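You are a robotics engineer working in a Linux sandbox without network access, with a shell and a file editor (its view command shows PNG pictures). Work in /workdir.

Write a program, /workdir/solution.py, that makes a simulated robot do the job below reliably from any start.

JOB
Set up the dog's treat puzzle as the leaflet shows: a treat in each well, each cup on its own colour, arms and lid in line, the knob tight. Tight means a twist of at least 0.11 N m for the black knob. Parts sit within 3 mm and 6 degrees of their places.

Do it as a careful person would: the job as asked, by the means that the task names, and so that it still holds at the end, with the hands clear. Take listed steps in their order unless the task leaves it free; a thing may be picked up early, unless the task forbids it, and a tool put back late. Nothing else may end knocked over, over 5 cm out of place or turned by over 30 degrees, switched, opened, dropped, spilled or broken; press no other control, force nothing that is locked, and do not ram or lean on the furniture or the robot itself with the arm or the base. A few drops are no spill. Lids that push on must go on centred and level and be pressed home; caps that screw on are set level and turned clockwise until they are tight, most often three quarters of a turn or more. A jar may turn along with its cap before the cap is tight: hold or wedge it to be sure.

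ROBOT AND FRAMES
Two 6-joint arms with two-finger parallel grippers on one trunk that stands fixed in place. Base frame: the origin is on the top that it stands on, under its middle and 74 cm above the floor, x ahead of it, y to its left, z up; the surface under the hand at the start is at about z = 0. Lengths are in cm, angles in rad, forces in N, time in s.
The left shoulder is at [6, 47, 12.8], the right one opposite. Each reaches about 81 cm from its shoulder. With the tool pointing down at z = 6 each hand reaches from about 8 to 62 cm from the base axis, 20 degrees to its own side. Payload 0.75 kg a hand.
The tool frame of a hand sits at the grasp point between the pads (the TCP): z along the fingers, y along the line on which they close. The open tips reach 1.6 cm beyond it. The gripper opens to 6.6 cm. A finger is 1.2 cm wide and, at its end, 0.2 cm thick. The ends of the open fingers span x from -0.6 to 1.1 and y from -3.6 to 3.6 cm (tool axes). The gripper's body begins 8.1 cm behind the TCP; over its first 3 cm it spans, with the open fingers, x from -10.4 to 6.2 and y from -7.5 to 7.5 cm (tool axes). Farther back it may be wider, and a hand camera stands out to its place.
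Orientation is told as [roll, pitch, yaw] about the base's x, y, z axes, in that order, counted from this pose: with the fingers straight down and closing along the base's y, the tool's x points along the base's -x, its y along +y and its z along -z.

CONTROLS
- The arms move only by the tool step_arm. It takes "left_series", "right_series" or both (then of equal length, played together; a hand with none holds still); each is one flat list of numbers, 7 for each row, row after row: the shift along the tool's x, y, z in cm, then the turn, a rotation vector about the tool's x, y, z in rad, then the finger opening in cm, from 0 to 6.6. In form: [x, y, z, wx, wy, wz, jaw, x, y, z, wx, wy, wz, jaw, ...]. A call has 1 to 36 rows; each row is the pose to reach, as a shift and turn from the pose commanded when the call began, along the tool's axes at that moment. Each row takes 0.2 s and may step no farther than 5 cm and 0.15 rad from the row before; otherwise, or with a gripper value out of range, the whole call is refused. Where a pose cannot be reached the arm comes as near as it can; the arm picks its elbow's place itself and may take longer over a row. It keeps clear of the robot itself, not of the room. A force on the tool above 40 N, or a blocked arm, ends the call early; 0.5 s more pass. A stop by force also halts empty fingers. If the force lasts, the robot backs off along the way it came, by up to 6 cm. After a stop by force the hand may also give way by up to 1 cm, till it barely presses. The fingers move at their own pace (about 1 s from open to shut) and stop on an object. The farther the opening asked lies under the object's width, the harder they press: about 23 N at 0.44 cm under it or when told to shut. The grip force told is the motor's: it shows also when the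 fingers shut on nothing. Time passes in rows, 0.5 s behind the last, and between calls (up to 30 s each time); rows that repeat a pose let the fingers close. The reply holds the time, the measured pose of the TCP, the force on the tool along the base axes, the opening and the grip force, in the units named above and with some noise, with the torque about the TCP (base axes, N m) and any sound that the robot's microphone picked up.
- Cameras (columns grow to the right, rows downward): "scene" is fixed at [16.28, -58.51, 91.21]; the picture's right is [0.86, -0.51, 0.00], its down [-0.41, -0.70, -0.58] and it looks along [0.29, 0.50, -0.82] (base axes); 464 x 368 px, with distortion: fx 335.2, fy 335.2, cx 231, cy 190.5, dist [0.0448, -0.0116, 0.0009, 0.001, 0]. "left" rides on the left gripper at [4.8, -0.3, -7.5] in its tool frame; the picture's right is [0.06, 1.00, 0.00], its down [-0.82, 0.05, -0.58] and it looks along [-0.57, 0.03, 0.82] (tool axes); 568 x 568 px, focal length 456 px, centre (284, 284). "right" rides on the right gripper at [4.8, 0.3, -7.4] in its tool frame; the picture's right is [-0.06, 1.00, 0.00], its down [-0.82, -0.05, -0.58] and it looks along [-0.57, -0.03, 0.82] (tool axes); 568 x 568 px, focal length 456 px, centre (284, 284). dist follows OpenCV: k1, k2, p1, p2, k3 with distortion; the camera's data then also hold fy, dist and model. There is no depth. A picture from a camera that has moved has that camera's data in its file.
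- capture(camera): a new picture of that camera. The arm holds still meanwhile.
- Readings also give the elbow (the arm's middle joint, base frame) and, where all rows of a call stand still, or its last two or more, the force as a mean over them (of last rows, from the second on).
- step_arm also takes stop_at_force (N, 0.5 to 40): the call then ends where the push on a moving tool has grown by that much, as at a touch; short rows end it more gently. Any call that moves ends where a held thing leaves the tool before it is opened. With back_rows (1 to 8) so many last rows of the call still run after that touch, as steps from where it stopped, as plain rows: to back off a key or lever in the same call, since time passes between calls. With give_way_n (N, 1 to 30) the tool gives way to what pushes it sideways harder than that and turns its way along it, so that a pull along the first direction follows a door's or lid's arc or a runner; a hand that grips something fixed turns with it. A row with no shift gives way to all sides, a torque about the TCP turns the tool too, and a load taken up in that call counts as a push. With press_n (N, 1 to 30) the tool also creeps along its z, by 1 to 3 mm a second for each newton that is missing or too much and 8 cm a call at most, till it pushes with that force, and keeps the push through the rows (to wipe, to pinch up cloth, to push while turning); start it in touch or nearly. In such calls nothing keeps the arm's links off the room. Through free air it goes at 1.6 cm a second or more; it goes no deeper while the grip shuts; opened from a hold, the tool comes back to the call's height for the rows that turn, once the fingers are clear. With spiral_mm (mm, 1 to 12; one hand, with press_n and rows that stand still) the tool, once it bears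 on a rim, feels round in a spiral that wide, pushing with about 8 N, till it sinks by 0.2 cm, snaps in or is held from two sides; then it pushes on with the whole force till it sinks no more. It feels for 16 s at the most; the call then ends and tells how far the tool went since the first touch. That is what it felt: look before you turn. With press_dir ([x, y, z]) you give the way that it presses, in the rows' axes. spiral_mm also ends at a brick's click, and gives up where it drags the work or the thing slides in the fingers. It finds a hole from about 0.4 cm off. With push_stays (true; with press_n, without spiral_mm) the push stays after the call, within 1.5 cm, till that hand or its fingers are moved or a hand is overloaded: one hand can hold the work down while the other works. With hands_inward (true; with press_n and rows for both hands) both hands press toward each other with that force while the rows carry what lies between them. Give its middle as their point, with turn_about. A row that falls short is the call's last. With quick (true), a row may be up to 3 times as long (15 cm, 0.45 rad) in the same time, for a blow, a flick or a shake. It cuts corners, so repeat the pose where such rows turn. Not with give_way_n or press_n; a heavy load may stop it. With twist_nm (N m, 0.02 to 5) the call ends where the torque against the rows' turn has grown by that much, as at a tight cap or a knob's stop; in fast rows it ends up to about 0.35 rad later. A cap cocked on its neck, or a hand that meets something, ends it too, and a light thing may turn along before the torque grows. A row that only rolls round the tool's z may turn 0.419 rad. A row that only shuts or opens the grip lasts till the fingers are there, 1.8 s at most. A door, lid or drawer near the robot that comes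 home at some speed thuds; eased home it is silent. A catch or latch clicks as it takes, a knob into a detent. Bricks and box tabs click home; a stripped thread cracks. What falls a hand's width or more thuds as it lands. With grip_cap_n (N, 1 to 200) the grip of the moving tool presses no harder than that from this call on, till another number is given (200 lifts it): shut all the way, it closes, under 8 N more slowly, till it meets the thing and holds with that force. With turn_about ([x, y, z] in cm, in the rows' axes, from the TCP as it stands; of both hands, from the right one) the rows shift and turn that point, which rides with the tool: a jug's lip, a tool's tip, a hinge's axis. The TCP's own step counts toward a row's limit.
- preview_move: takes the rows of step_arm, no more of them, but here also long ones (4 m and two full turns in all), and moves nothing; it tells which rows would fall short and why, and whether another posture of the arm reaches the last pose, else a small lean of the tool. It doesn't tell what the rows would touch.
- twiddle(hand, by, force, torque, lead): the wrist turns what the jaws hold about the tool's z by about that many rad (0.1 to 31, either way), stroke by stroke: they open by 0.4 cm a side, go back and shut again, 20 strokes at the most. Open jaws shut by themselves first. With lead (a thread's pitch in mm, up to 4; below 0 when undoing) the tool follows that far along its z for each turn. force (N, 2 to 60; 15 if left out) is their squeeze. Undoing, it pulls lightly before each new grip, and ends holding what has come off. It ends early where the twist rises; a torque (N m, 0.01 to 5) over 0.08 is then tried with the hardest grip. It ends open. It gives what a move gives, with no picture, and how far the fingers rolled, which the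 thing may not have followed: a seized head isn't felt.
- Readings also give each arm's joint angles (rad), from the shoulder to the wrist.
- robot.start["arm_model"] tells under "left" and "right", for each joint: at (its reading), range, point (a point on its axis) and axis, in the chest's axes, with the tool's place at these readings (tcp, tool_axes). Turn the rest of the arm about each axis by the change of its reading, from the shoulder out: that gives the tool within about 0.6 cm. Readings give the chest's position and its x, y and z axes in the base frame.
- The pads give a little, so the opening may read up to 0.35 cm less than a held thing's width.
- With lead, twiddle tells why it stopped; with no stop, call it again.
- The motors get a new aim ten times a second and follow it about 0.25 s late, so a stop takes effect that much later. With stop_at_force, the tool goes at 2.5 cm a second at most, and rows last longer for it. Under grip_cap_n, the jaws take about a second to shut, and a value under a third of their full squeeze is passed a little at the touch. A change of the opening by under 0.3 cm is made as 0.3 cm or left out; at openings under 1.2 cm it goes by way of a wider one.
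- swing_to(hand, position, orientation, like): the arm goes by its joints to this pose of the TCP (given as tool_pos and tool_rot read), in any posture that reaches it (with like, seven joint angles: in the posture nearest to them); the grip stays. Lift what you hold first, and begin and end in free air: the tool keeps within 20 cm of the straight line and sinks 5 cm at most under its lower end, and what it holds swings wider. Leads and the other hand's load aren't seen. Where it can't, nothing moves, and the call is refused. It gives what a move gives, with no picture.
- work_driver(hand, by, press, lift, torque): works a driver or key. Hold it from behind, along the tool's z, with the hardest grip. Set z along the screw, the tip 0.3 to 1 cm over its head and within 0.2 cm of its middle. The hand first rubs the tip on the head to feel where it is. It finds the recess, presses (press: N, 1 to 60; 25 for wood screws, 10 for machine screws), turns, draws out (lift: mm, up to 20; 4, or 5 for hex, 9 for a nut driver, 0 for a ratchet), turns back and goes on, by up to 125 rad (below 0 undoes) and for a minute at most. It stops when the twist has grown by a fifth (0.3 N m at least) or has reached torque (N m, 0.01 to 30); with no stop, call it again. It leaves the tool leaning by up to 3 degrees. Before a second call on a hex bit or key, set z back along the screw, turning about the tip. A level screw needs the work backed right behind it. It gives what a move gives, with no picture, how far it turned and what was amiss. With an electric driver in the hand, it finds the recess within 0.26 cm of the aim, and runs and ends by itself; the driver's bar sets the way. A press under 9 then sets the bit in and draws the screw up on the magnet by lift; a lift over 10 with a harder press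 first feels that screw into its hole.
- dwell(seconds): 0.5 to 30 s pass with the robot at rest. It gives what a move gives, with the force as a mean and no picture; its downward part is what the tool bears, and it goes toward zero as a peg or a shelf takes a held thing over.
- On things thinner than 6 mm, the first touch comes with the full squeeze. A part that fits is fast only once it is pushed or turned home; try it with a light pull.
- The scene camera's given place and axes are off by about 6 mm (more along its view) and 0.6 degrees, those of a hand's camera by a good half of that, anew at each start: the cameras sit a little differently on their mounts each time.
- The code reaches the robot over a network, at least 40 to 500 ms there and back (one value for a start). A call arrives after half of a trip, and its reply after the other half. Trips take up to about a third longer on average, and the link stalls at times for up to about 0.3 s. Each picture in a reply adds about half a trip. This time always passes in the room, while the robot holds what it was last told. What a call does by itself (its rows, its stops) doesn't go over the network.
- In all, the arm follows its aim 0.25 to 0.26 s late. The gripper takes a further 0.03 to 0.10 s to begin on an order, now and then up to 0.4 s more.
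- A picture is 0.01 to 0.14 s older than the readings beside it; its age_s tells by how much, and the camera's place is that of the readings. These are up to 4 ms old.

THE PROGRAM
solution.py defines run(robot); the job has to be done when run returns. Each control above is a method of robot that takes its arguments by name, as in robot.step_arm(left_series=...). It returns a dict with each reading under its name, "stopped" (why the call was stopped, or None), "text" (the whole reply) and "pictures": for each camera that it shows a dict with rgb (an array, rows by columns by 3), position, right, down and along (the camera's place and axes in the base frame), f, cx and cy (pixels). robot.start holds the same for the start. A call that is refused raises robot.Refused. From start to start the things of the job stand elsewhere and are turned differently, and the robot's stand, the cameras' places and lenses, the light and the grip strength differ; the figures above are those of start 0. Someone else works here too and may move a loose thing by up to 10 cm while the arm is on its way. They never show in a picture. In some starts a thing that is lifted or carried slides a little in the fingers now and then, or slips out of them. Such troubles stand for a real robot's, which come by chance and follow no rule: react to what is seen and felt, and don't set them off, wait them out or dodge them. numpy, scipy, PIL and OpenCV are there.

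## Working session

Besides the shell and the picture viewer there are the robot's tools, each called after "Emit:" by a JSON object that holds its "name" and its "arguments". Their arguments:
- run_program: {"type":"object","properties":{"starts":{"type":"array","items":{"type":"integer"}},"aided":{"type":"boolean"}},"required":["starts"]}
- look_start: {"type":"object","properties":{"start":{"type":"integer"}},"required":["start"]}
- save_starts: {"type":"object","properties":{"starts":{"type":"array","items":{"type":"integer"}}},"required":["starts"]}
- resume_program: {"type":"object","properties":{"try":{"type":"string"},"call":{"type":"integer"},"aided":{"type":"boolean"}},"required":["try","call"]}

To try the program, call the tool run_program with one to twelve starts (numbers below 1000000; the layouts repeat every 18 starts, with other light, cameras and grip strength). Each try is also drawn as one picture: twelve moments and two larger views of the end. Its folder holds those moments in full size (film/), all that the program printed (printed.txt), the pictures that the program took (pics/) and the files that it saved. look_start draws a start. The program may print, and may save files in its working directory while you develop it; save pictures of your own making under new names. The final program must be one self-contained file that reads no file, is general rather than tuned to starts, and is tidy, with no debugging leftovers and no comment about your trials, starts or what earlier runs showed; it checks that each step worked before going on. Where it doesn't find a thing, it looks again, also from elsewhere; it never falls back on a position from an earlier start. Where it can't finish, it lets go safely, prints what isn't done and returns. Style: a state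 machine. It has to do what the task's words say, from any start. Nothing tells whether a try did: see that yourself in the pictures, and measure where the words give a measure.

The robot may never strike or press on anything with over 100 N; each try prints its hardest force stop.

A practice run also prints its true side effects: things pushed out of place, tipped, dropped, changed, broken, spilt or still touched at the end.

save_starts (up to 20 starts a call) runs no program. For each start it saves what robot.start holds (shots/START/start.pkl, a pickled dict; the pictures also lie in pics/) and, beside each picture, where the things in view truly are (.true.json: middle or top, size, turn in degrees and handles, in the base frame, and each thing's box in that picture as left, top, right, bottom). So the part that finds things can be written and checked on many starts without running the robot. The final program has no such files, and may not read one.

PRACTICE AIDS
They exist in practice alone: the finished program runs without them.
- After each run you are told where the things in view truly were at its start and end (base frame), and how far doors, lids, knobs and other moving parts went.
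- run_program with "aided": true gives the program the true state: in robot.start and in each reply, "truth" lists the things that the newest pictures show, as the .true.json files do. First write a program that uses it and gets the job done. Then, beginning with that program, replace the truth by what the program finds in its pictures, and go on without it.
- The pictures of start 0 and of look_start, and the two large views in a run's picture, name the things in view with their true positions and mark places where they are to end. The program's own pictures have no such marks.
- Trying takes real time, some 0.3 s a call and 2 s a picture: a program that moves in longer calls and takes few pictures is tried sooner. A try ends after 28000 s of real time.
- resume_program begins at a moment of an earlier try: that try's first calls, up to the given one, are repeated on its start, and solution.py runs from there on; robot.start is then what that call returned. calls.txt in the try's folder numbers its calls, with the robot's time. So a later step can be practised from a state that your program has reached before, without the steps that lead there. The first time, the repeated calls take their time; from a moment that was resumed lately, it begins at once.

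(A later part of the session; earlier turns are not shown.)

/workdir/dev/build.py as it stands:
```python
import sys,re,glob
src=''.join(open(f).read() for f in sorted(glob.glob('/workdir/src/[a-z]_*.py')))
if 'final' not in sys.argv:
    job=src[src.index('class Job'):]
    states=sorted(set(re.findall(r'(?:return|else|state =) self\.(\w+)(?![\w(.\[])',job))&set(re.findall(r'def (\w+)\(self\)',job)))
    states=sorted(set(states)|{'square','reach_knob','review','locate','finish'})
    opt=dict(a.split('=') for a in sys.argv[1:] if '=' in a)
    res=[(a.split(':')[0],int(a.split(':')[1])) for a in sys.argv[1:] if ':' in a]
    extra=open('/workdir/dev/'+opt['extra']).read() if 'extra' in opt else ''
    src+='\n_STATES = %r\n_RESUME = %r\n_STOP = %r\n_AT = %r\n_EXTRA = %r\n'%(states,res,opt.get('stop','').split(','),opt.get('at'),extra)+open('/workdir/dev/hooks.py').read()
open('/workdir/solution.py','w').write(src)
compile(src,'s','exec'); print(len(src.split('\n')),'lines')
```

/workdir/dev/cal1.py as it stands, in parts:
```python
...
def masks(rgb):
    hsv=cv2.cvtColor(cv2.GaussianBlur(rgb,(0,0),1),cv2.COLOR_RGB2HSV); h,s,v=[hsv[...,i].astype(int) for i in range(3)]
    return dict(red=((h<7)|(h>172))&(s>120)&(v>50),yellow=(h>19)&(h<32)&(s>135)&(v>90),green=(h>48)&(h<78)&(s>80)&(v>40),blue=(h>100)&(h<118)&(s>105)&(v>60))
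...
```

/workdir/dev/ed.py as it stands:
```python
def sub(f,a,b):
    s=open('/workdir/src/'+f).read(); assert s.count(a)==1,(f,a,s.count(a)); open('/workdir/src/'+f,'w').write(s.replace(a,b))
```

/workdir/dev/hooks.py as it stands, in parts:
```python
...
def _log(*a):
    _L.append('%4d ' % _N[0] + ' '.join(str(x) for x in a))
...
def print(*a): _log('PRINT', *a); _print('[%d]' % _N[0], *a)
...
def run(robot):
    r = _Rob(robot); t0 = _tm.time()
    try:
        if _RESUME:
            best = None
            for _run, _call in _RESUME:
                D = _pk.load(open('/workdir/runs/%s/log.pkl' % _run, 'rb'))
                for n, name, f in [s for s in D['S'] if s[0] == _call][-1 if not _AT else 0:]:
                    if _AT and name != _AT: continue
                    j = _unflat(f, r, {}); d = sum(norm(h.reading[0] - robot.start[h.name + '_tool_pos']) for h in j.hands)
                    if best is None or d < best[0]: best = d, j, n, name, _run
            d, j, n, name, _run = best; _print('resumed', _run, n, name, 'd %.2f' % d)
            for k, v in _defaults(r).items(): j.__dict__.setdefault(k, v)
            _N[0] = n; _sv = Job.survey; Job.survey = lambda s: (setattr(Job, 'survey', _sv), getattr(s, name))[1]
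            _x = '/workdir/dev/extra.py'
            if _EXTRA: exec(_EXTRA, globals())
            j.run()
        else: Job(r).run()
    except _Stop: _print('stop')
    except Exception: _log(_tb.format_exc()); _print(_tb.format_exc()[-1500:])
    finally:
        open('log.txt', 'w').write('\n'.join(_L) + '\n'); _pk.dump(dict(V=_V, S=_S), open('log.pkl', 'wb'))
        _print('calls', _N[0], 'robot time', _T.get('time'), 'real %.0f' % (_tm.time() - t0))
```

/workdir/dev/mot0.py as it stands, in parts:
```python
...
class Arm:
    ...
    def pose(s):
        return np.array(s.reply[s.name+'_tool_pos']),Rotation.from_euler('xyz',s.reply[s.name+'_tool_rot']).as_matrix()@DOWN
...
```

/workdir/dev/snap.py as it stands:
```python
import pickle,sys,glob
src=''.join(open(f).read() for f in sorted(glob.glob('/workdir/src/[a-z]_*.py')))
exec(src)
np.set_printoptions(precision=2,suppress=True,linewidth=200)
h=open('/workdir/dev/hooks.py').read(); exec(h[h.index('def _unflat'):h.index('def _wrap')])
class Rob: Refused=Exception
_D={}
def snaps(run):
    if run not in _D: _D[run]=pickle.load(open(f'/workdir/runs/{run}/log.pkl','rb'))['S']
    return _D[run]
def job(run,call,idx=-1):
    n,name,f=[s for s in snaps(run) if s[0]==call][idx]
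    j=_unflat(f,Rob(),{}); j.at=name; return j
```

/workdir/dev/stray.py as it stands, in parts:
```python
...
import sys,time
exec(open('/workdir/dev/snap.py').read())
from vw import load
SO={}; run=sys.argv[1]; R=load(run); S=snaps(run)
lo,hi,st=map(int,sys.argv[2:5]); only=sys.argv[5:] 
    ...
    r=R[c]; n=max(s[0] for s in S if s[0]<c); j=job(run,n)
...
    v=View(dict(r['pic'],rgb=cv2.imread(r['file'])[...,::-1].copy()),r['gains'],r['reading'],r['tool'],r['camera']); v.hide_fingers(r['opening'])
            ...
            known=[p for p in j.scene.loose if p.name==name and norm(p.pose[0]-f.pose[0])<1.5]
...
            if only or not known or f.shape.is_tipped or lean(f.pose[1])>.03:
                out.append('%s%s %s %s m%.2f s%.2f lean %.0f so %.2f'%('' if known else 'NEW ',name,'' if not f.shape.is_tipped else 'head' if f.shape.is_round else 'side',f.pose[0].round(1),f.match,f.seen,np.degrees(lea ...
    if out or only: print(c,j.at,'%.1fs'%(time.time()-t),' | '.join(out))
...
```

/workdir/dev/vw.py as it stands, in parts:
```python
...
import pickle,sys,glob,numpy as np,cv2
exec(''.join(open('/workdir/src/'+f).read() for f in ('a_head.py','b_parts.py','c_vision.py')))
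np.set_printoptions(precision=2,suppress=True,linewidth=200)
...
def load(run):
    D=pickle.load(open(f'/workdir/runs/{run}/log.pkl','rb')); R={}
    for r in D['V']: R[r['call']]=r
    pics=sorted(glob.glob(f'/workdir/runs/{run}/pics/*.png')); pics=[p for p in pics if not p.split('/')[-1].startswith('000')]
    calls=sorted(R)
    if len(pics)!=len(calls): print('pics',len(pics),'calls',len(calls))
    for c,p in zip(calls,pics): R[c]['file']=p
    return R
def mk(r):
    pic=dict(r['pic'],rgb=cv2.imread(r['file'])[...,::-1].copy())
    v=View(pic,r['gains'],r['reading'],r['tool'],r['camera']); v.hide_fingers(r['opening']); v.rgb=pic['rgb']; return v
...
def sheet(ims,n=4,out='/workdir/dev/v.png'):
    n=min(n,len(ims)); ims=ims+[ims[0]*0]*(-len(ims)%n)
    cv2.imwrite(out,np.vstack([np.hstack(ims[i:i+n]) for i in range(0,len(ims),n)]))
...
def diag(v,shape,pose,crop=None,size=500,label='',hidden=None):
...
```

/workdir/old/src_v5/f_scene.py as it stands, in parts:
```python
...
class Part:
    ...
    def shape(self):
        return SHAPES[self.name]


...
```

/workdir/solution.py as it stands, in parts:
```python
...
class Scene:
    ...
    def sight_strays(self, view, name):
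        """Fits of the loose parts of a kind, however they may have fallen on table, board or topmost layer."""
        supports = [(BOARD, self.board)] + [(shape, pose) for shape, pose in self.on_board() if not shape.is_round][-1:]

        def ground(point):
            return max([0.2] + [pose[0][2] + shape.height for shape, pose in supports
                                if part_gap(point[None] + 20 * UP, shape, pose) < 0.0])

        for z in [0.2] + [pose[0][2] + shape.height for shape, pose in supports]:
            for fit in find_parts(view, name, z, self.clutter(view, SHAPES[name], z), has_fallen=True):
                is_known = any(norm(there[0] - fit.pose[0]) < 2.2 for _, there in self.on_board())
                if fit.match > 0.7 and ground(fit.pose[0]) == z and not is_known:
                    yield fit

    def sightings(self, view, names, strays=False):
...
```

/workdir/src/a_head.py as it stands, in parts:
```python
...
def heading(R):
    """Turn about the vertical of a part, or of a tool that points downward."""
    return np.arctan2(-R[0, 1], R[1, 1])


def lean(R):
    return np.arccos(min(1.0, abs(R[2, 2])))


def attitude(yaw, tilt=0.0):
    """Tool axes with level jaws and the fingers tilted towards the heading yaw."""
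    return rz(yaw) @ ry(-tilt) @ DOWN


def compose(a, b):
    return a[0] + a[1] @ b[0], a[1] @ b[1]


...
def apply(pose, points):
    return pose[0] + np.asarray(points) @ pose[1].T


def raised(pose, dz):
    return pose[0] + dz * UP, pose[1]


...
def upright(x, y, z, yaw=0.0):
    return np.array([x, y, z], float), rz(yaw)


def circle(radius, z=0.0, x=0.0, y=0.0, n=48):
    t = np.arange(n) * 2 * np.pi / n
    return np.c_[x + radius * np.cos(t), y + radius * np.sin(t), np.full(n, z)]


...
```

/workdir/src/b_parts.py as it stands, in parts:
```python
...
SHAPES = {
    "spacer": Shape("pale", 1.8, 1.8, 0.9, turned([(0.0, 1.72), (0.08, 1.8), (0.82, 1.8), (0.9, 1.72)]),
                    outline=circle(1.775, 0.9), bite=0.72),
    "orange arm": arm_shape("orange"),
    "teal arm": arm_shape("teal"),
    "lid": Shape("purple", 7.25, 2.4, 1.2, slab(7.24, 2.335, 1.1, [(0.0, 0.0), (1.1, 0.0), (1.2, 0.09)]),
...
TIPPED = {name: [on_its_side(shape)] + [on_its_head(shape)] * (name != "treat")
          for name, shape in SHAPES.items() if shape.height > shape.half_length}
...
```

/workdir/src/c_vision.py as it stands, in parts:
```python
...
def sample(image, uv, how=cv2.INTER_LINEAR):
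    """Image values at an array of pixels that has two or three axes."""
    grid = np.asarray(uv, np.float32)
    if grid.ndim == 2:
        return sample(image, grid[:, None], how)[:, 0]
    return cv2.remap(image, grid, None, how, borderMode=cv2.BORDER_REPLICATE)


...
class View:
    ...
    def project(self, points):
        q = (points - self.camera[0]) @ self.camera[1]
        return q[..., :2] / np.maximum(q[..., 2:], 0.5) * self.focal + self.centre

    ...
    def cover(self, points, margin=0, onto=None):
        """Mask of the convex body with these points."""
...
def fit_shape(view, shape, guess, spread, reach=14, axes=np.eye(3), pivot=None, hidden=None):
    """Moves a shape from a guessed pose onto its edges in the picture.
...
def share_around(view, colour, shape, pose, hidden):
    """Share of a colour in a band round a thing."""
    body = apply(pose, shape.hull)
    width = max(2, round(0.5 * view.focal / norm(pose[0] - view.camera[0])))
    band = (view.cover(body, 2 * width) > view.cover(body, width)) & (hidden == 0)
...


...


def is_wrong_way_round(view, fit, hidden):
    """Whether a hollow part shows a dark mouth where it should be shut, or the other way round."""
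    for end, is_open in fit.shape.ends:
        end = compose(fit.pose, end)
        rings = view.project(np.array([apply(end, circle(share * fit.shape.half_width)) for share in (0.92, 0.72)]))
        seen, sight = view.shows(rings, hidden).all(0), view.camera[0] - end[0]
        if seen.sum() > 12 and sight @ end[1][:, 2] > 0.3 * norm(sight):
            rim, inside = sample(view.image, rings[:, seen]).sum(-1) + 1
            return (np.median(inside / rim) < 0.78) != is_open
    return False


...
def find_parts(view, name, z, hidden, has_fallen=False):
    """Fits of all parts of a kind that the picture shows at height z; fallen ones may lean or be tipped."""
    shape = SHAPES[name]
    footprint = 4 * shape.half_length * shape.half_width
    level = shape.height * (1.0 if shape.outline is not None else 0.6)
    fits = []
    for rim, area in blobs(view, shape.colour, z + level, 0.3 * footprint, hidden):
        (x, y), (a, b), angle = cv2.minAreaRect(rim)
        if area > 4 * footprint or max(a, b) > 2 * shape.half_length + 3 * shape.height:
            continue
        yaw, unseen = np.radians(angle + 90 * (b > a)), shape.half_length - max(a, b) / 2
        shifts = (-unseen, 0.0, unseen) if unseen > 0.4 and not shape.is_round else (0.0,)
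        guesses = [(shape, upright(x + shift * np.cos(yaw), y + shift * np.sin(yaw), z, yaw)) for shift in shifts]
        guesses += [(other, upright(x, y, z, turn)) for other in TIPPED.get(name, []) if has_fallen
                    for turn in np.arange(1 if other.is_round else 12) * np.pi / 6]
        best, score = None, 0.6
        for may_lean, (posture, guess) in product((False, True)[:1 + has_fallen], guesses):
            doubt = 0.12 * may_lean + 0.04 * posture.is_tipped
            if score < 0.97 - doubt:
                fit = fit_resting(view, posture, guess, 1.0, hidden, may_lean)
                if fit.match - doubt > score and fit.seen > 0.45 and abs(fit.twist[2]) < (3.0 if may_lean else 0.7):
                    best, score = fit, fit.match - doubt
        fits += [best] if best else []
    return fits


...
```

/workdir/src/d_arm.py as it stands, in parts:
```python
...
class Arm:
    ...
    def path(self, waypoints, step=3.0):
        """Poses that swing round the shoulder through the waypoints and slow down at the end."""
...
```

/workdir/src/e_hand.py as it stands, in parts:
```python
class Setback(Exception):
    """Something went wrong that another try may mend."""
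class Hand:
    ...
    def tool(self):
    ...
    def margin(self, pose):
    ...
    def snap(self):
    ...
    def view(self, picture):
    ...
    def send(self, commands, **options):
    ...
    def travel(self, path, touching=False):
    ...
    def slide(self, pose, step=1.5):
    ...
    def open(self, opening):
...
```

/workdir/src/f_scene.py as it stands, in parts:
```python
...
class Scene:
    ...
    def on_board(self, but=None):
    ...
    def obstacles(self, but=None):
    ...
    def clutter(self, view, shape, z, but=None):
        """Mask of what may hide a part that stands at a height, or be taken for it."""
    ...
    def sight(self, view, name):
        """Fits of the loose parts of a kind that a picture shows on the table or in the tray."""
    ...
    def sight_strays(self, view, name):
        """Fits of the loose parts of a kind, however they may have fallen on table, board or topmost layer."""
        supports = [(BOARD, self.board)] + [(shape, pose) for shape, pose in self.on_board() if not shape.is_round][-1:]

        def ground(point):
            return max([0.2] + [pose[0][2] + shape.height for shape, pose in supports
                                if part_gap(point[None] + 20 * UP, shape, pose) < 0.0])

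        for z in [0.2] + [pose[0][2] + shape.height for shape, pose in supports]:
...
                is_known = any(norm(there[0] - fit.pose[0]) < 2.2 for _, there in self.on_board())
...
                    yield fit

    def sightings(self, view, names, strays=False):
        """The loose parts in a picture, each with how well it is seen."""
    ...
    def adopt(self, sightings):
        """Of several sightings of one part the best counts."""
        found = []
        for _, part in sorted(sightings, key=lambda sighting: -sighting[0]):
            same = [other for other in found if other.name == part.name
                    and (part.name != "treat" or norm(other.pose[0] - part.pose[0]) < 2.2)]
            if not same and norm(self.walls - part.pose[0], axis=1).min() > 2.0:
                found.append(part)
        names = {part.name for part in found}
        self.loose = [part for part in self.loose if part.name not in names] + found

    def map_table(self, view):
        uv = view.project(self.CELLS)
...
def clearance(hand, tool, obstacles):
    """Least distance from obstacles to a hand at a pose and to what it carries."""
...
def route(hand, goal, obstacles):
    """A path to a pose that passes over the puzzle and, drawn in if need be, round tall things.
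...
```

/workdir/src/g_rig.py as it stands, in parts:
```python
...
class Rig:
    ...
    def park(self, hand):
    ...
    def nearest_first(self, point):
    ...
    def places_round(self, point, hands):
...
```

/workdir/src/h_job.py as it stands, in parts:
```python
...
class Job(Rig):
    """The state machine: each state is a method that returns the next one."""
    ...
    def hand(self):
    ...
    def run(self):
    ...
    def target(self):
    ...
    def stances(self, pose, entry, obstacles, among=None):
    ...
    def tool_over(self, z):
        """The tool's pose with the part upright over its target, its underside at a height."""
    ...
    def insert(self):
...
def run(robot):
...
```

```bash
cd /workdir && grep -n "def search" -A26 src/h_job.py && cat > /tmp/e5.py <<'EOF'
import sys; sys.path.insert(0,'/workdir/dev')
from ed import sub
sub('c_vision.py','''def is_wrong_way_round(''','''def standout(view, fit, hidden):
    """How much more of a part's colour there is within its outline than round it."""
    inside = view.cover(apply(fit.pose, fit.shape.hull)) > hidden
    filled = view.masks[fit.shape.colour][inside].sum() / max(inside.sum(), 1)
    return filled - share_around(view, fit.shape.colour, fit.shape, fit.pose, hidden)


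def is_wrong_way_round(''')
sub('f_scene.py','''            for fit in find_parts(view, name, z, self.clutter(view, SHAPES[name], z), has_fallen=True):
                is_known = any(norm(there[0] - fit.pose[0]) < 2.2 for _, there in self.on_board())
                if fit.match > 0.7 and ground(fit.pose[0]) == z and not is_known:
                    yield fit
''','''            hidden = self.clutter(view, SHAPES[name], z)
            for fit in find_parts(view, name, z, hidden, has_fallen=True):
                is_known = any(norm(there[0] - fit.pose[0]) < 2.2 for _, there in self.on_board())
                is_clear = fit.match > 0.7 and norm(fit.pose[0] - view.camera[0]) < 50 and standout(view, fit, hidden) > 0.0
                if is_clear and ground(fit.pose[0]) == z and not is_known:
                    yield fit
''')
s=open('/workdir/dev/stray.py').read()
s=s.replace("if not j.knows_board: continue","if j.task is None: continue")
s=s.replace("if only or not known or f.shape.is_tipped or lean(f.pose[1])>.03:","so=standout(v,f,j.scene.clutter(v,SHAPES[name],f.pose[0][2])); SO.setdefault(name,[]).append(round(so,2)) if known else 0\n            if only or not known or f.shape.is_tipped or lean(f.pose[1])>.03:")
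s=s.replace("lean %.0f yaw %.0f'","lean %.0f so %.2f'").replace("np.degrees(heading(f.pose[1]))))","so))")
s=s.replace("run=sys.argv[1];","SO={}; run=sys.argv[1];")
s+="print({k:(len(x),float(min(x))) for k,x in SO.items()})\n"
open('/workdir/dev/stray.py','w').write(s)
EOF
python3 /tmp/e5.py; (for r in 024_start4 024_start13 024_start12; do python3 dev/stray.py $r 20 700 1; done > /tmp/s1.txt &  for r in 024_start9 024_start8 024_start15; do python3 dev/stray.py $r 20 700 1; done > /tmp/s2.txt; wait); cat /tmp/s1.txt /tmp/s2.txt | cut -c1-250
```

```text
103:    def search(self, places):
104-        for hand, view in self.looks(places):
105-            self.see_board(hand, view, [])
106-            sightings = self.scene.sightings(view, [self.step.name], strays=True)
107-            if sightings:
108-                return self.scene.adopt(sightings)
109-
110-    def locate(self):
111-        """Looks for the step's part, first where it was last known to be."""
112-        lost_at, self.lost_at = self.lost_at, None
113-        near = [] if lost_at is None else self.places_round(lost_at, self.nearest_first(lost_at)[:1])[:5]
114-        board = self.places_round(self.scene.board[0], self.nearest_first(self.scene.board[0])[:1])
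115-        self.search(near)
116-        if not self.candidates():
117-            self.search(self.places_anywhere(self.hands) + board)
118-        if not self.candidates():
119-            raise GiveUp(f"no {self.step.name} can be found")
120-        for part in self.candidates():
121-            if part.shape.ends and not part.shape.is_round:
122-                self.search(self.places_along(part.pose))
123-        return self.plan
124-
125-    def goal(self):
126-        """Where the step's part is to be let go, and the height from which it has to go straight down."""
127-        shape, seat = SHAPES[self.step.name], self.scene.seat(self.step)
128-        lowest = self.step.rim + self.RIM_GAP + shape.bite - shape.height
129-        return raised(seat, max(0.0, lowest - seat[0][2])), self.step.entry
79 check 1.5s NEW knob side [ 45.1 -28.9  -1.9] m0.86 s1.00 lean 8 so 0.09
82 approach 0.5s NEW knob side [ 39.9 -19.3   0.4] m0.74 s1.00 lean 0 so 0.40
275 approach 0.6s NEW knob  [42.5 27.7  0.2] m1.00 s1.00 lean 0 so 0.91
415 check 1.1s NEW treat side [58.2 -0.9  0.7] m0.80 s0.46 lean 17 so 0.51
{'spacer': (1, 0.74), 'treat': (24, 0.75), 'blue cup': (8, 0.9), 'teal arm': (1, 1.0), 'lid': (1, 0.87), 'knob': (2, 0.89), 'green cup': (3, 0.93), 'red cup': (1, 0.96), 'yellow cup': (1, 0.94)}
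73 check 1.1s NEW knob side [ 44.5 -33.8   0.2] m0.94 s0.68 lean 0 so 0.27
76 approach 0.5s NEW knob side [-11.1  10.8   0.1] m0.81 s1.00 lean 0 so 0.17
123 approach 2.0s NEW knob side [ 46.3 -24.5  -0.2] m0.73 s1.00 lean 0 so 0.16 | treat side [ 45.9 -41.1  -0. ] m0.85 s0.67 lean 0 so 0.96
146 approach 0.6s NEW knob side [44.6 38.9 -2. ] m0.80 s1.00 lean 18 so 0.44
266 check 1.6s NEW knob side [ 45.3 -24.4   0.1] m0.79 s0.76 lean 0 so 0.01
459 approach 0.5s NEW knob side [ 14.6 -40.6   0.2] m0.93 s0.57 lean 0 so 0.79
463 locate 2.0s NEW treat  [21.8  8.6  0.1] m1.00 s1.00 lean 0 so 0.87
483 check 1.4s NEW knob side [ 46.  -22.6  -0.3] m0.86 s1.00 lean 32 so 0.28
499 locate 0.5s NEW treat  [ 46.2 -24.2   0.2] m1.00 s1.00 lean 0 so 0.84 | NEW treat  [ 45.7 -30.    0.2] m1.00 s1.00 lean 0 so 0.84
566 approach 0.4s treat  [ 46.2 -23.4  -0.3] m0.75 s1.00 lean 24 so 0.95
580 approach 0.4s treat  [ 46.2 -23.4  -0.3] m0.75 s1.00 lean 23 so 0.96
{'spacer': (1, 0.78), 'treat': (29, 0.73), 'orange arm': (1, 0.98), 'blue cup': (4, 0.91), 'green cup': (8, 0.84), 'knob': (4, 0.75), 'teal arm': (1, 0.99), 'lid': (1, 0.88), 'yellow cup': (1, 0.63), 'red cup': (2, 0.63)}
126 check 1.1s NEW treat side [72.3  7.8 -1.3] m0.96 s1.00 lean 19 so 0.35
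129 approach 1.8s NEW knob side [48.8 -2.4  0.7] m0.89 s0.76 lean 15 so 0.15
152 approach 1.1s NEW knob side [11.7 24.9 -1.8] m0.82 s1.00 lean 33 so 0.53 | NEW treat side [-7.7 14.5  0.3] m0.96 s0.64 lean 0 so 0.92
227 check 0.6s NEW knob side [29.2  3.5  7.7] m0.74 s0.70 lean 0 so 0.16
361 see_stack 1.5s red cup  [ 28.4 -19.5  -0.2] m1.00 s0.52 lean 2 so 0.94
435 locate 0.5s NEW treat  [ 46.5 -22.5   0.2] m1.00 s1.00 lean 0 so 0.86
438 approach 0.6s NEW treat  [ 46.4 -16.8   0.3] m1.00 s0.63 lean 0 so 0.99 | NEW treat  [ 40.8 -17.7   0.3] m1.00 s0.47 lean 0 so 0.99
483 locate 0.7s NEW treat  [ 40.8 -17.7   0.2] m1.00 s1.00 lean 0 so 0.83
486 approach 0.3s NEW treat  [ 46.3 -16.9   0.3] m1.00 s0.62 lean 0 so 0.98
522 locate 0.6s NEW spacer  [ 39.5 -36.6   0.8] m0.72 s0.60 lean 21 so 0.67
533 locate 0.9s NEW knob  [4.5 2.5 0.2] m0.77 s0.50 lean 0 so 0.57
{'spacer': (1, 0.83), 'treat': (32, 0.68), 'yellow cup': (4, 0.9), 'orange arm': (1, 0.98), 'teal arm': (1, 0.96), 'lid': (1, 0.91), 'knob': (1, 0.97), 'red cup': (5, 0.88), 'blue cup': (8, 0.93), 'green cup': (10, 0.93)}
93 check 0.8s NEW spacer  [ 42.5 -44.6   0.2] m0.72 s1.00 lean 0 so 0.32 | NEW spacer  [ 43.7 -39.3  -0. ] m0.73 s1.00 lean 15 so 0.30
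334 check 1.6s yellow cup side [ 19.1 -34.8   0.2] m0.98 s0.46 lean 0 so 0.93 | blue cup side [ 27.8 -32.    0.1] m0.92 s0.53 lean 0 so 0.93
437 approach 0.2s NEW treat  [ 46.5 -34.8   0.2] m1.00 s0.77 lean 0 so 0.96
461 locate 0.4s NEW knob side [29.8 61.2  0.1] m0.74 s1.00 lean 0 so 0.30
474 locate 0.4s NEW treat  [ 40.4 -43.4   0.2] m1.00 s1.00 lean 0 so 0.87
497 locate 0.5s NEW knob side [29.8 60.9  0.2] m0.82 s1.00 lean 0 so 0.31
508 locate 0.2s NEW spacer  [ 38.4 -71.8   0.2] m0.76 s0.63 lean 0 so 0.29
512 locate 0.6s NEW treat  [ 47.4 -29.1   0.2] m1.00 s1.00 lean 0 so 0.85 | NEW treat  [ 46.6 -34.9   0.2] m1.00 s1.00 lean 0 so 0.85
626 check 0.7s NEW treat side [68.8 22.8 -1. ] m0.78 s1.00 lean 12 so 0.68
669 review 0.6s NEW knob  [ 4.5 -1.2  0.2] m0.82 s0.47 lean 0 so 0.52
{'spacer': (1, 0.68), 'treat': (30, 0.68), 'orange arm': (2, 0.97), 'teal arm': (2, 0.97), 'green cup': (6, 0.93), 'lid': (2, 0.86), 'knob': (1, 0.94), 'yellow cup': (3, 0.59), 'blue cup': (6, 0.92), 'red cup': (5, 0.91)}
140 approach 2.0s treat side [ 47.3 -27.9   0.3] m0.76 s0.48 lean 0 so 0.97
201 check 1.6s NEW treat side [32.5 -0.9  0.9] m0.78 s0.49 lean 15 so 0.47
207 approach 1.3s treat side [ 46.5 -23.   -0.4] m1.00 s0.46 lean 32 so 0.86
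447 see_stack 1.2s treat side [ 46.2 -22.8   0.2] m1.00 s0.60 lean 0 so 0.54
460 see_stack 0.9s treat side [ 46.2 -22.7   0.2] m1.00 s0.51 lean 0 so 0.52
462 see_stack 2.0s NEW knob head [46.  15.2  0.2] m0.74 s0.52 lean 0 so 0.18
489 approach 0.7s NEW spacer  [ 38.5 -34.4   0.2] m0.82 s0.47 lean 0 so 0.52 | NEW knob side [ 15.8 -40.5  -0.1] m0.99 s0.51 lean 14 so 0.85
523 locate 0.6s NEW knob side [60.4 24.6  0.2] m0.84 s0.49 lean 0 so 0.56
538 locate 0.7s NEW knob side [ 36.2 -69.2   0.3] m0.75 s0.46 lean 0 so 0.92
540 locate 0.3s NEW treat  [ 47.  -16.5   0.2] m1.00 s0.52 lean 0 so 0.88
543 approach 1.1s NEW spacer  [77.8 -2.9 -0.5] m0.80 s1.00 lean 31 so 0.14
594 locate 1.1s NEW yellow cup  [ 21. -26.   0.] m1.00 s0.68 lean 0 so 0.70
621 approach 1.1s NEW spacer  [ 49.4 -36.    0.1] m0.75 s0.47 lean 17 so 0.69 | NEW knob side [ 79.9 -51.5  -2.4] m1.00 s1.00 lean 27 so 0.27 | NEW knob head [ 78.  -54.3  -1.2] m0.85 s0.67 lean 31 so 0.39
{'spacer': (1, 0.84), 'lid': (2, 0.86), 'treat': (39, 0.52), 'orange arm': (1, 0.8), 'teal arm': (2, 0.97), 'knob': (1, 0.97), 'green cup': (8, 0.91), 'red cup': (3, 0.91), 'yellow cup': (2, 0.68), 'blue cup': (4, 0.96)}
78 check 0.7s NEW knob side [ 45.9 -36.4   0.3] m0.85 s1.00 lean 0 so 0.27
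115 approach 1.0s NEW knob side [ 73.1 -57.7  -0.1] m0.86 s0.61 lean 0 so 0.23
132 check 1.3s NEW treat side [ 64.9 -18.3  -1.7] m0.86 s1.00 lean 22 so 0.32
207 approach 0.8s NEW knob side [ 77.6 -60.    0.1] m0.94 s0.56 lean 0 so 0.11 | NEW knob side [ 76.5 -63.   -0. ] m1.00 s0.46 lean 0 so 0.18
407 check 0.8s NEW knob side [15.  40.   0.3] m0.76 s0.59 lean 0 so 0.73
452 check 1.2s NEW treat side [ 65.9 -16.7  -2.1] m0.82 s1.00 lean 13 so 0.30
474 check 0.3s NEW treat side [75.6 13.2  0.1] m0.87 s0.71 lean 0 so 0.73
477 approach 0.4s NEW knob side [ 43.8 -10.5   0.2] m0.71 s0.68 lean 0 so 0.05
576 check 0.3s NEW treat side [75.6 13.2  0.1] m0.86 s0.69 lean 0 so 0.73
578 review 0.6s NEW treat side [73.1 12.7  0.2] m0.78 s0.53 lean 0 so 0.75
{'spacer': (1, 0.77), 'treat': (27, 0.82), 'orange arm': (1, 0.99), 'yellow cup': (7, 0.91), 'lid': (1, 0.85), 'knob': (1, 0.83), 'red cup': (1, 0.92), 'blue cup': (1, 0.97), 'green cup': (1, 0.97)}
```

```bash
cd /workdir && cat > /tmp/e6.py <<'EOF'
import sys; sys.path.insert(0,'/workdir/dev')
from ed import sub
sub('c_vision.py','''        best, score = None, 0.6
''','''        best, score = None, 0.7 if has_fallen else 0.6
''')
sub('c_vision.py','''                if fit.match - doubt > score and fit.seen > 0.45 and abs(fit.twist[2]) < (3.0 if may_lean else 0.7):
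''','''                is_likely = fit.seen > (0.65 if doubt else 0.45) and -0.7 < fit.twist[2] < (3.0 if may_lean else 0.7)
                if is_likely and fit.match - doubt > score:
''')
sub('f_scene.py','''                is_clear = fit.match > 0.7 and norm(fit.pose[0] - view.camera[0]) < 50 and standout(view, fit, hidden) > 0.0
                if is_clear and ground(fit.pose[0]) == z and not is_known:
''','''                is_near = norm(fit.pose[0] - view.camera[0]) < 50 and 8 < fit.pose[0][0] < 70
                if is_near and ground(fit.pose[0]) == z and standout(view, fit, hidden) > 0.6 and not is_known:
''')
sub('f_scene.py','''        """Of several sightings of one part the best counts."""''','''        """Of several sightings of one part the best counts; False if there is none."""''')
sub('f_scene.py','''if part.name not in names] + found
''','''if part.name not in names] + found
        return bool(found)
''')
sub('h_job.py','''            sightings = self.scene.sightings(view, [self.step.name], strays=True)
            if sightings:
                return self.scene.adopt(sightings)
''','''            if self.scene.adopt(self.scene.sightings(view, [self.step.name], strays=True)):
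                break
''')
s=open('/workdir/dev/hooks.py').read()
s=s.replace("        else: Job(r).run()","        else:\n            if _EXTRA: exec(_EXTRA, globals())\n            Job(r).run()")
open('/workdir/dev/hooks.py','w').write(s)
EOF
python3 /tmp/e6.py; cat > dev/chaos.py <<'EOF'
# practice only: lets parts go on the way, to try the recovery
_dropped = set(); _rng = []
_carry0 = Job.carry
def _carry(j):
    if not _rng: _rng.append(np.random.default_rng(int(abs(j.calibration.state[-3]) * 1e4) % 100000))
    rng = _rng[0]
    if j.step in _dropped or j.spot or j.part.shape.is_tipped: return _carry0(j)
    _dropped.add(j.step)
    if rng.random() > (0.25 if j.step.name == 'treat' else 0.5): return _carry0(j)
    hand, (pose, entry), obstacles = j.hand, j.target(), j.scene.obstacles()
    [put] = j.stances(pose, entry, obstacles, [j.stance])
    if put.cost == np.inf: return _carry0(j)
    j.stance = put
    for other in j.hands:
        if other is not hand: j.park(other)
    path = route(hand, j.tool_over(entry + 4.5), obstacles)
    n = int(rng.integers(2, max(3, len(path) - 1)))
    hand.travel(path[:n])
    tilt = rng.choice([0.0, 0.6, 0.8]) if j.part.shape.is_round and j.step.name != 'spacer' else 0.0
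    if tilt:
        there = raised(hand.tool, 1.5)[0], attitude(heading(hand.tool[1]), j.stance.tilt + tilt)
        if clearance(hand, there, obstacles) > 1.5 and hand.margin(there) > 0.05: hand.slide(there)
        else: tilt = 0.0
    _log('DROP', j.step.name, j.step.where, 'row %d of %d' % (n, len(path)), 'tilt', tilt, 'from', compose(hand.tool, j.part.pose)[0])
    hand.jaw = 6.6; hand.send([hand.command] * 4)
    raise Setback('DROP ' + j.step.name)
_carry.__name__ = 'carry'; Job.carry = _carry
EOF
python3 dev/build.py 024_start10:541 024_start7:690 && python3 - <<'EOF'
exec(open('/workdir/dev/snap.py').read())
for r,c in (('024_start10',541),('024_start7',690)):
    print([s[:2] for s in snaps(r) if s[0]==c]); j=job(r,c); print(j.step.name,j.lost_at,j.setbacks)
EOF
ls runs | tail -5
```

```text
2172 lines
[(541, 'next_step'), (541, 'locate')]
red cup [ 36.86 -43.02   0.  ] 1
[(690, 'next_step'), (690, 'locate')]
green cup [ 38.41 -48.34   0.  ] 1
024_start7
024_start8
024_start9
025_start14
026_start1
```

Emit:
{"name": "resume_program", "arguments": {"try": "024_start10", "call": 541}}

```text
start 10: the program ran to its end; ended at 1173 s after 216 calls; force stops 0; side effects: none; picture: runs/027_start10/film.png
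truly, at the start (base frame, cm): puzzle board middle [32.5, 5.1, 5.2], turned -6.0 degrees; red puzzle cup middle [33.5, -49.9, 1.9], turned -144.0 degrees; yellow puzzle cup middle [22.7, -12.9, 1.9], turned -115.0 degrees; blue puzzle cup middle [53.4, -37.4, 1.9], turned 110.0 degrees; green puzzle cup middle [50.5, -18.2, 1.9], turned -16.0 degrees; white spacer middle [50.9, 31.5, 0.5], turned 67.0 degrees; orange puzzle arm middle [42.6, 23.9, 1.2], turned 9.0 degrees; teal puzzle arm middle [27.2, 37.0, 1.2], turned -89.0 degrees; purple puzzle lid middle [65.5, 32.1, 0.6], turned 118.0 degrees; round dog treat middle [36.4, -20.6, 1.2], turned -90.0 degrees; round dog treat middle [36.1, -25.9, 1.2], turned -90.0 degrees; round dog treat middle [36.1, -31.0, 1.2], turned -90.0 degrees; round dog treat middle [35.8, -36.6, 1.2], turned -90.0 degrees; round dog treat middle [41.9, -20.2, 1.2], turned -90.0 degrees; round dog treat middle [41.4, -26.0, 1.2], turned -90.0 degrees; round dog treat middle [41.8, -31.3, 1.2], turned -90.0 degrees
truly, at the end (base frame, cm): puzzle board middle [32.6, 5.0, 5.2], turned -6.0 degrees; red puzzle cup middle [20.5, 0.1, 4.2], turned -141.0 degrees; yellow puzzle cup middle [43.4, -2.3, 4.2], turned -99.0 degrees; blue puzzle cup middle [44.6, 10.0, 4.2], turned -85.0 degrees; green puzzle cup middle [21.7, 12.4, 4.2], turned -16.0 degrees; orange puzzle arm middle [32.6, 5.0, 4.4], turned -4.0 degrees; teal puzzle arm middle [32.6, 5.1, 6.7], turned -4.0 degrees; purple puzzle lid middle [32.6, 5.1, 8.4], turned 176.0 degrees; black knob middle [32.6, 5.0, 10.5], turned -127.0 degrees; steel treat tray middle [38.9, -28.6, 0.5], turned -90.0 degrees
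resumed 024_start10 541 locate d 0.26
[757] The puzzle is set up.
calls 757 robot time 1172.5 real 347
```

Emit:
{"name": "resume_program", "arguments": {"try": "024_start7", "call": 690}}

```text
start 7: the program ran to its end; ended at 1783 s after 362 calls; force stops 0; side effects: none; picture: runs/028_start7/film.png
truly, at the start (base frame, cm): puzzle board middle [35.2, -0.3, 5.2], turned -169.0 degrees; red puzzle cup middle [52.1, -53.0, 1.9], turned -4.0 degrees; yellow puzzle cup middle [36.4, -31.5, 1.9], turned -167.0 degrees; blue puzzle cup middle [26.3, -26.6, 1.9], turned 22.0 degrees; green puzzle cup middle [36.2, -49.7, 1.9], turned -74.0 degrees; white spacer middle [28.7, 44.1, 0.5], turned 177.0 degrees; orange puzzle arm middle [44.4, 26.4, 1.2], turned -92.0 degrees; teal puzzle arm middle [27.7, 30.6, 1.2], turned 3.0 degrees; purple puzzle lid middle [60.7, 32.1, 0.6], turned 88.0 degrees; round dog treat middle [45.5, -24.6, 1.2], turned -90.0 degrees; round dog treat middle [45.2, -29.8, 1.2], turned -90.0 degrees; round dog treat middle [45.2, -34.9, 1.2], turned -90.0 degrees; round dog treat middle [45.0, -40.6, 1.2], turned -90.0 degrees; round dog treat middle [51.0, -24.1, 1.2], turned -90.0 degrees; round dog treat middle [50.5, -29.9, 1.2], turned -90.0 degrees; round dog treat middle [51.0, -35.2, 1.2], turned -90.0 degrees
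truly, at the end (base frame, cm): puzzle board middle [35.0, -0.6, 5.2], turned -170.0 degrees; red puzzle cup middle [45.2, 7.7, 4.2], turned 103.0 degrees; yellow puzzle cup middle [22.6, 3.4, 4.2], turned -93.0 degrees; blue puzzle cup middle [24.9, -8.8, 4.2], turned 54.0 degrees; green puzzle cup middle [47.5, -4.6, 4.2], turned -19.0 degrees; white spacer middle [35.1, -0.6, 2.8], turned 126.0 degrees; orange puzzle arm middle [35.0, -0.6, 4.4], turned 12.0 degrees; teal puzzle arm middle [35.0, -0.6, 6.7], turned 11.0 degrees; purple puzzle lid middle [35.0, -0.6, 8.4], turned -169.0 degrees; black knob middle [35.0, -0.6, 10.5], turned 79.0 degrees; steel treat tray middle [48.0, -32.5, 0.5], turned -90.0 degrees
resumed 024_start7 690 locate d 0.30
[830] the right hand was stopped: stopped in row 11 (right hand): the held thing left the tool; the commanded pose is now the measured one
[1052] The puzzle is set up.
calls 1052 robot time 1783.4 real 573
```

```bash
cd /workdir; for r in 027_start10 028_start7; do echo == $r; grep -v "board\|nudge\|inspect\|settle\|  load\|NEXT_STEP\|LOWER\|INSERT\|RELEASE\|CHECK\|PLAN\|GRASP" runs/$r/log.txt | cut -c1-170 | head -62; done
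```

```text
== 027_start10
 541 LOCATE red cup on its colour 
 566   adopt [('red cup/0', [39.0, -29.2, 0.2], 'yaw 78 lean 0')]
 568   adopt [('red cup/0', [38.9, -29.2, 0.2], 'yaw -101 lean 0')]
 568 APPROACH  right yaw -1.77 tilt -0.60 along 0.0 cost 0.57 spot None
 573   refit red cup/0 seen 1.00 match 0.94 tw [ 0.08 -0.14  0.05] [-0.   0.  -0.6]
 575   refit red cup/0 seen 1.00 match 0.96 tw [-0.03 -0.05  0.01] [ 0.  -0.   0.1]
 579   jaw (10.0,) 4.49 calls 1 tips 1.17
 581 CARRY  
 581 STAND_UP  
 585   jaw (5.8999999999999995,) 5.87 calls 1 tips 1.46
 586 LOCATE red cup on its colour 
 601   adopt [('red cup', [44.2, -56.5, 0.1], 'yaw 148 lean 0')]
 601 APPROACH  right yaw 0.02 tilt 0.00 along 0.0 cost 0.08 spot None
 604   refit red cup seen 1.00 match 1.00 tw [ 0.12 -0.02 -0.15] [-0. -0. -0.]
 606   refit red cup seen 1.00 match 1.00 tw [-0.03 -0.02 -0.05] [-0. -0.  0.]
 610   jaw (10.0,) 4.62 calls 1 tips 1.65
 612 CARRY  
 623   jaw (5.8999999999999995,) 5.91 calls 1 tips 3.86
 625 LOCATE yellow cup on its colour 
 625 APPROACH  right yaw 1.12 tilt 0.24 along 0.0 cost 0.00 spot None
 628   refit yellow cup seen 1.00 match 1.00 tw [ 0.09  0.05 -0.08] [ 0. -0.  0.]
 630   refit yellow cup seen 0.85 match 1.00 tw [ 0.   -0.04  0.01] [ 0. -0.  0.]
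 634   jaw (10.0,) 4.62 calls 1 tips 1.62
 636 CARRY  
 655   jaw (5.8999999999999995,) 5.91 calls 1 tips 3.99
 657 LOCATE blue cup on its colour 
 657 APPROACH  right yaw 0.20 tilt 0.00 along 0.0 cost 0.00 spot [14. -7.  0.]
 661   refit blue cup seen 1.00 match 1.00 tw [-0.07 -0.06 -0.07] [ 0. -0.  0.]
 663   refit blue cup seen 1.00 match 1.00 tw [ 0.01 -0.    0.02] [ 0. -0.  0.]
 669   jaw (10.0,) 4.55 calls 1 tips 1.70
 671 CARRY  
 679   jaw (5.8999999999999995,) 5.87 calls 1 tips 1.58
 680 APPROACH  left yaw 4.60 tilt 0.00 along 0.0 cost 0.13 spot None
 686   refit blue cup seen 1.00 match 0.88 tw [ 0.    0.   -0.19] [-0. -0.  0.]
 688   refit blue cup seen 1.00 match 0.92 tw [-0.   -0.03 -0.01] [-0. -0. -0.]
 692   jaw (10.0,) 4.62 calls 1 tips 1.45
 694 CARRY  
 704   jaw (5.8999999999999995,) 5.91 calls 1 tips 3.81
 706 LOCATE green cup on its colour 
 706 APPROACH  right yaw 0.58 tilt 0.48 along 0.0 cost 0.00 spot None
 711   refit green cup seen 0.82 match 1.00 tw [ 0.04 -0.1  -0.07] [ 0. -0.  0.]
 713   refit green cup seen 0.72 match 0.95 tw [-0.07 -0.01  0.04] [-0. -0.  0.]
 718   jaw (10.0,) 4.55 calls 1 tips 1.55
 720 CARRY  
 733   jaw (5.8999999999999995,) 5.87 calls 1 tips 3.77
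 735 REVIEW  
 751 SEE_STACK  
 755 FINISH  
 757 PRINT The puzzle is set up.
== 028_start7
 690 LOCATE green cup on its colour 
 746   adopt [('green cup/1', [49.1, -54.2, -0.4], 'yaw 0 lean 1')]
 746 APPROACH  right yaw 0.88 tilt -0.60 along 0.0 cost 0.26 spot None
 749   refit green cup/1 seen 1.00 match 0.86 tw [-0.42  0.    0.14] [-0.  0. -0.]
 751   refit green cup/1 seen 1.00 match 0.94 tw [ 0.05  0.   -0.02] [-0.  0. -0.]
 755   jaw (10.0,) 4.59 calls 1 tips 0.76
 757 CARRY  
 757 STAND_UP  
 763   jaw (5.8999999999999995,) 5.88 calls 1 tips 1.24
 764 LOCATE green cup on its colour 
 779   adopt [('green cup/0', [42.9, -56.3, 0.1], 'yaw 75 lean 0')]
 782   adopt [('green cup/0', [42.8, -56.3, -0.1], 'yaw 76 lean 0')]
 782 APPROACH  right yaw 1.32 tilt -0.60 along 0.0 cost 0.39 spot None
 787   refit green cup/0 seen 0.96 match 0.83 tw [ 0.04 -0.06 -0.11] [-0.   0.  -0.1]
 789   refit green cup/0 seen 1.00 match 0.86 tw [0.06 0.02 0.06] [ 0.  -0.   0.1]
 793   jaw (10.0,) 4.52 calls 1 tips 0.75
 795 CARRY  
 795 STAND_UP  
 801   jaw (5.8999999999999995,) 5.92 calls 1 tips 1.23
 802 LOCATE green cup on its colour 
 817   adopt [('green cup/1', [44.1, -56.8, 0.1], 'yaw 0 lean 0')]
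 817 APPROACH  right yaw 0.27 tilt -0.60 along 0.0 cost 0.13 spot None
 820   refit green cup/1 seen 1.00 match 0.88 tw [ 0.03  0.03 -0.25] [-0.  0. -0.]
 822   refit green cup/1 seen 1.00 match 0.97 tw [ 0.06 -0.02 -0.12] [ 0.  0. -0.]
 826   jaw (10.0,) 4.56 calls 1 tips 0.72
 828 CARRY  
 828 STAND_UP  
 830    TEXT step_arm heard: thud / stopped in row 11 (right hand): the held thing left the tool; the commanded pose is now the measured one
 830 PRINT the right hand was stopped: stopped in row 11 (right hand): the held thing left the tool; the commanded pose is now the measured one
 830 RECOVER  
 832   jaw (1.5,) 1.5 calls 1 tips 11.61
 833 LOCATE green cup on its colour 
 884   adopt [('green cup/1', [45.8, -60.3, 0.0], 'yaw -0 lean 0')]
 884 APPROACH  right yaw 1.25 tilt -0.60 along 0.0 cost 0.39 spot None
 887   refit green cup/1 seen 1.00 match 0.86 tw [-0.27  0.04 -0.26] [-0. -0. -0.]
 889   refit green cup/1 seen 1.00 match 0.92 tw [ 0.05 -0.   -0.06] [-0.  0. -0.]
 893   jaw (10.0,) 4.56 calls 1 tips 0.74
 895 CARRY  
 895 STAND_UP  
 901   jaw (5.8999999999999995,) 5.85 calls 1 tips 1.05
 902 LOCATE green cup on its colour 
 917   adopt [('green cup/0', [43.1, -56.6, 0.1], 'yaw 74 lean 0')]
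 920   adopt [('green cup/0', [43.0, -56.8, -0.1], 'yaw -106 lean 0')]
 920 APPROACH  right yaw 1.29 tilt 0.00 along 0.0 cost 3.46 spot None
 924   refit green cup/0 seen 1.00 match 0.93 tw [ 0.06  0.16 -0.04] [-0.   0.  -0.1]
 926   refit green cup/0 seen 1.00 match 0.90 tw [ 0.02 -0.    0.04] [-0.   0.   0.1]
 930   jaw (10.0,) 4.49 calls 1 tips 1.33
 932 CARRY  
 932 STAND_UP  
 936   jaw (5.8999999999999995,) 5.88 calls 1 tips 1.38
 937 LOCATE green cup on its colour 
 939   adopt [('green cup/0', [43.6, -54.9, 0.1], 'yaw -100 lean 0')]
 942   adopt [('green cup/0', [43.6, -55.1, -0.1], 'yaw -100 lean 0')]
 942 APPROACH  right yaw 1.40 tilt 0.00 along 0.0 cost 3.40 spot None
 946   refit green cup/0 seen 1.00 match 0.95 tw [ 0.12  0.17 -0.02] [-0.   0.  -0.1]
 948   refit green cup/0 seen 1.00 match 0.96 tw [-0.05 -0.03 -0.02] [-0.  0.  0.]
 952   jaw (10.0,) 4.49 calls 1 tips 1.19
 954 CARRY  
 954 STAND_UP  
 958   jaw (5.8999999999999995,) 5.92 calls 1 tips 1.14
 959 LOCATE green cup on its colour 
 961   adopt [('green cup/0', [41.3, -54.7, 0.1], 'yaw -100 lean 0')]
```

```bash
cd /workdir && python3 dev/vw.py 028_start7 | awk '$1>=764 && $1<=783 || $1>=915 && $1<=921' | cut -c1-40; python3 dev/vw.py 028_start7 767- 770- 773- 776- 779- 782- 917- 920- 2>&1 | tail -1
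```

```text
768 left [27.76 57.51 28.02] [('board', 
770 left [29.88 47.13 27.92] [('board', 
772 left [27.59 36.52 28.07] [('board', 
774 left [21.1  28.23 27.98] [('board', 
776 left [11.19 23.62 28.13] [('board', 
779 right [ 30.11 -46.98  28.01] [('gree
782 right [ 44.88 -47.65  16.06] [('gree
917 right [ 30.16 -47.07  28.05] [('gree
920 right [ 45.47 -48.03  16.08] [('gree
KeyError: 767
```

```bash
cd /workdir && python3 - <<'EOF'
exec(open('/workdir/dev/snap.py').read())
j=job('028_start7',764); print(j.at,j.lost_at)
for hand,pose in j.places_round(j.lost_at,j.nearest_first(j.lost_at)[:1]):
    print(hand.name,pose[0],round(hand.margin(pose),2),round(clearance(hand,pose,j.obstacles()),1))
W=j.scene.walls[len(j.scene.ROBOT):]; W=W[W[:,1]<-40]; print(W.min(0),W.max(0))
for y in range(-75,-39,5): 
    w=W[abs(W[:,1]-y)<1]; print(y, w[:,0].min() if len(w) else None)
EOF
sed -n '/^ 764/,/^ 779/p' runs/028_start7/log.txt | cut -c1-150 | head -8; python3 dev/vw.py 028_start7 779:150,200,260- 782:150,50,260- 917:150,200,260- 920:150,50,260-
```

```text
locate [ 43.69 -58.08   0.  ]
right [ 40.54 -57.31  21.19] 0.44 1.8
right [ 39.86 -60.97  14.72] 0.55 -2.9
right [ 42.52 -55.57  24.27] 0.38 -0.0
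right [ 39.57 -54.9   12.46] 0.64 2.1
right [ 43.96 -58.19  18.45] 0.37 1.7
right [ 36.31 -58.33  26.4 ] 0.46 2.2
right [ 41.95 -57.11  27.34] 0.24 2.4
right [ 41.77 -62.33  18.88] 0.45 -1.2
[ 11. -73.   1.] [ 85. -41.  31.]
-75 None
-70 11.0
-65 None
-60 70.0
-55 66.0
-50 68.0
-45 80.0
-40 None
 764 LOCATE green cup on its colour 
 768   board left OK seen 0.00 match 0.00 tw [0. 0. 0.] [0. 0. 0.] slack 1000.000 strain 0 [35.26 -0.79] -169.9
 770   board left OK seen 0.00 match 0.00 tw [0. 0. 0.] [0. 0. 0.] slack 1000.000 strain 0 [35.26 -0.79] -169.9
 772   board left OK seen 0.07 match 1.00 tw [-0.02  0.08 -0.04] [0.1 0.1 0.1] slack 1.835 strain 3 [35.25 -0.71] -169.8
 774   board left OK seen 0.15 match 1.00 tw [ 0.14  0.   -0.04] [-0.1 -0.1 -0. ] slack 0.064 strain 2 [35.32 -0.73] -169.8
 776   board left OK seen 0.04 match 1.00 tw [ 0.03 -0.08  0.04] [-0.1 -0.  -0.1] slack 0.250 strain 2 [35.31 -0.77] -169.8
 779   board right OK seen 0.00 match 0.00 tw [0. 0. 0.] [0. 0. 0.] slack 1000.000 strain 2 [35.31 -0.77] -169.8
```

View /workdir/dev/v.png

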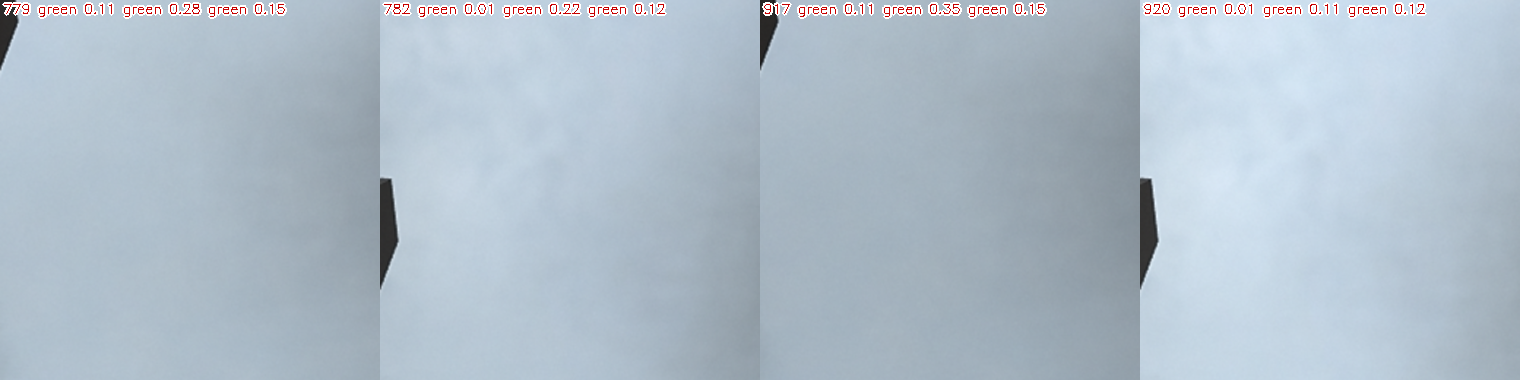

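```bash
cd /workdir && cat > /tmp/t.py <<'EOF'
import sys; sys.path.insert(0,'/workdir/dev')
from vw import *
R=load('028_start7'); ims=[]
sh=TIPPED['green cup'][0]
for c,p in ((782,(42.8,-56.3,76)),(920,(43,-56.8,74)),(942,(43.6,-55.1,80)),(787,(42.8,-56.3,76))):
    v=mk(R[c]); u=v.project(np.array([p[0],p[1],2.3])).astype(int); crop=(max(u[0]-90,0),max(u[1]-90,0),180)
    for k in (0,180):
        f=fit_shape(v,sh,upright(p[0],p[1],0,np.radians(p[2]+k)),[1,1,.15,1e-3,1e-3,.3],14)
        for end,o in sh.ends:
            end=compose(f.pose,end); sight=v.camera[0]-end[0]; cs=sight@end[1][:,2]/norm(sight)
            if cs>0:
                rings=v.project(np.array([apply(end,circle(s*2.3)) for s in (.92,.72)])); rim,ins=sample(v.image,rings).sum(-1)
                print(c,k,'m %.2f'%f.match,'open' if o else 'shut','cos %.2f'%cs,np.percentile(ins/rim,[10,25,50,75]))
    ims.append(diag(v,sh,f.pose,crop,380,str(c)))
sheet(ims)
EOF
python3 /tmp/t.py
```

```text
782 0 m 0.00 shut cos 0.58 [0.99 1.   1.   1.01]
782 180 m 0.00 open cos 0.58 [0.99 1.   1.   1.01]
920 0 m 0.00 shut cos 0.59 [0.99 1.   1.   1.01]
920 180 m 0.00 open cos 0.59 [0.99 1.   1.   1.01]
942 0 m 0.00 shut cos 0.59 [0.98 0.99 1.   1.02]
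942 180 m 0.00 open cos 0.59 [0.98 0.99 1.   1.02]
787 0 m 0.00 shut cos 0.24 [0.98 0.99 1.   1.01]
787 180 m 0.00 open cos 0.24 [0.98 0.99 1.   1.01]
```

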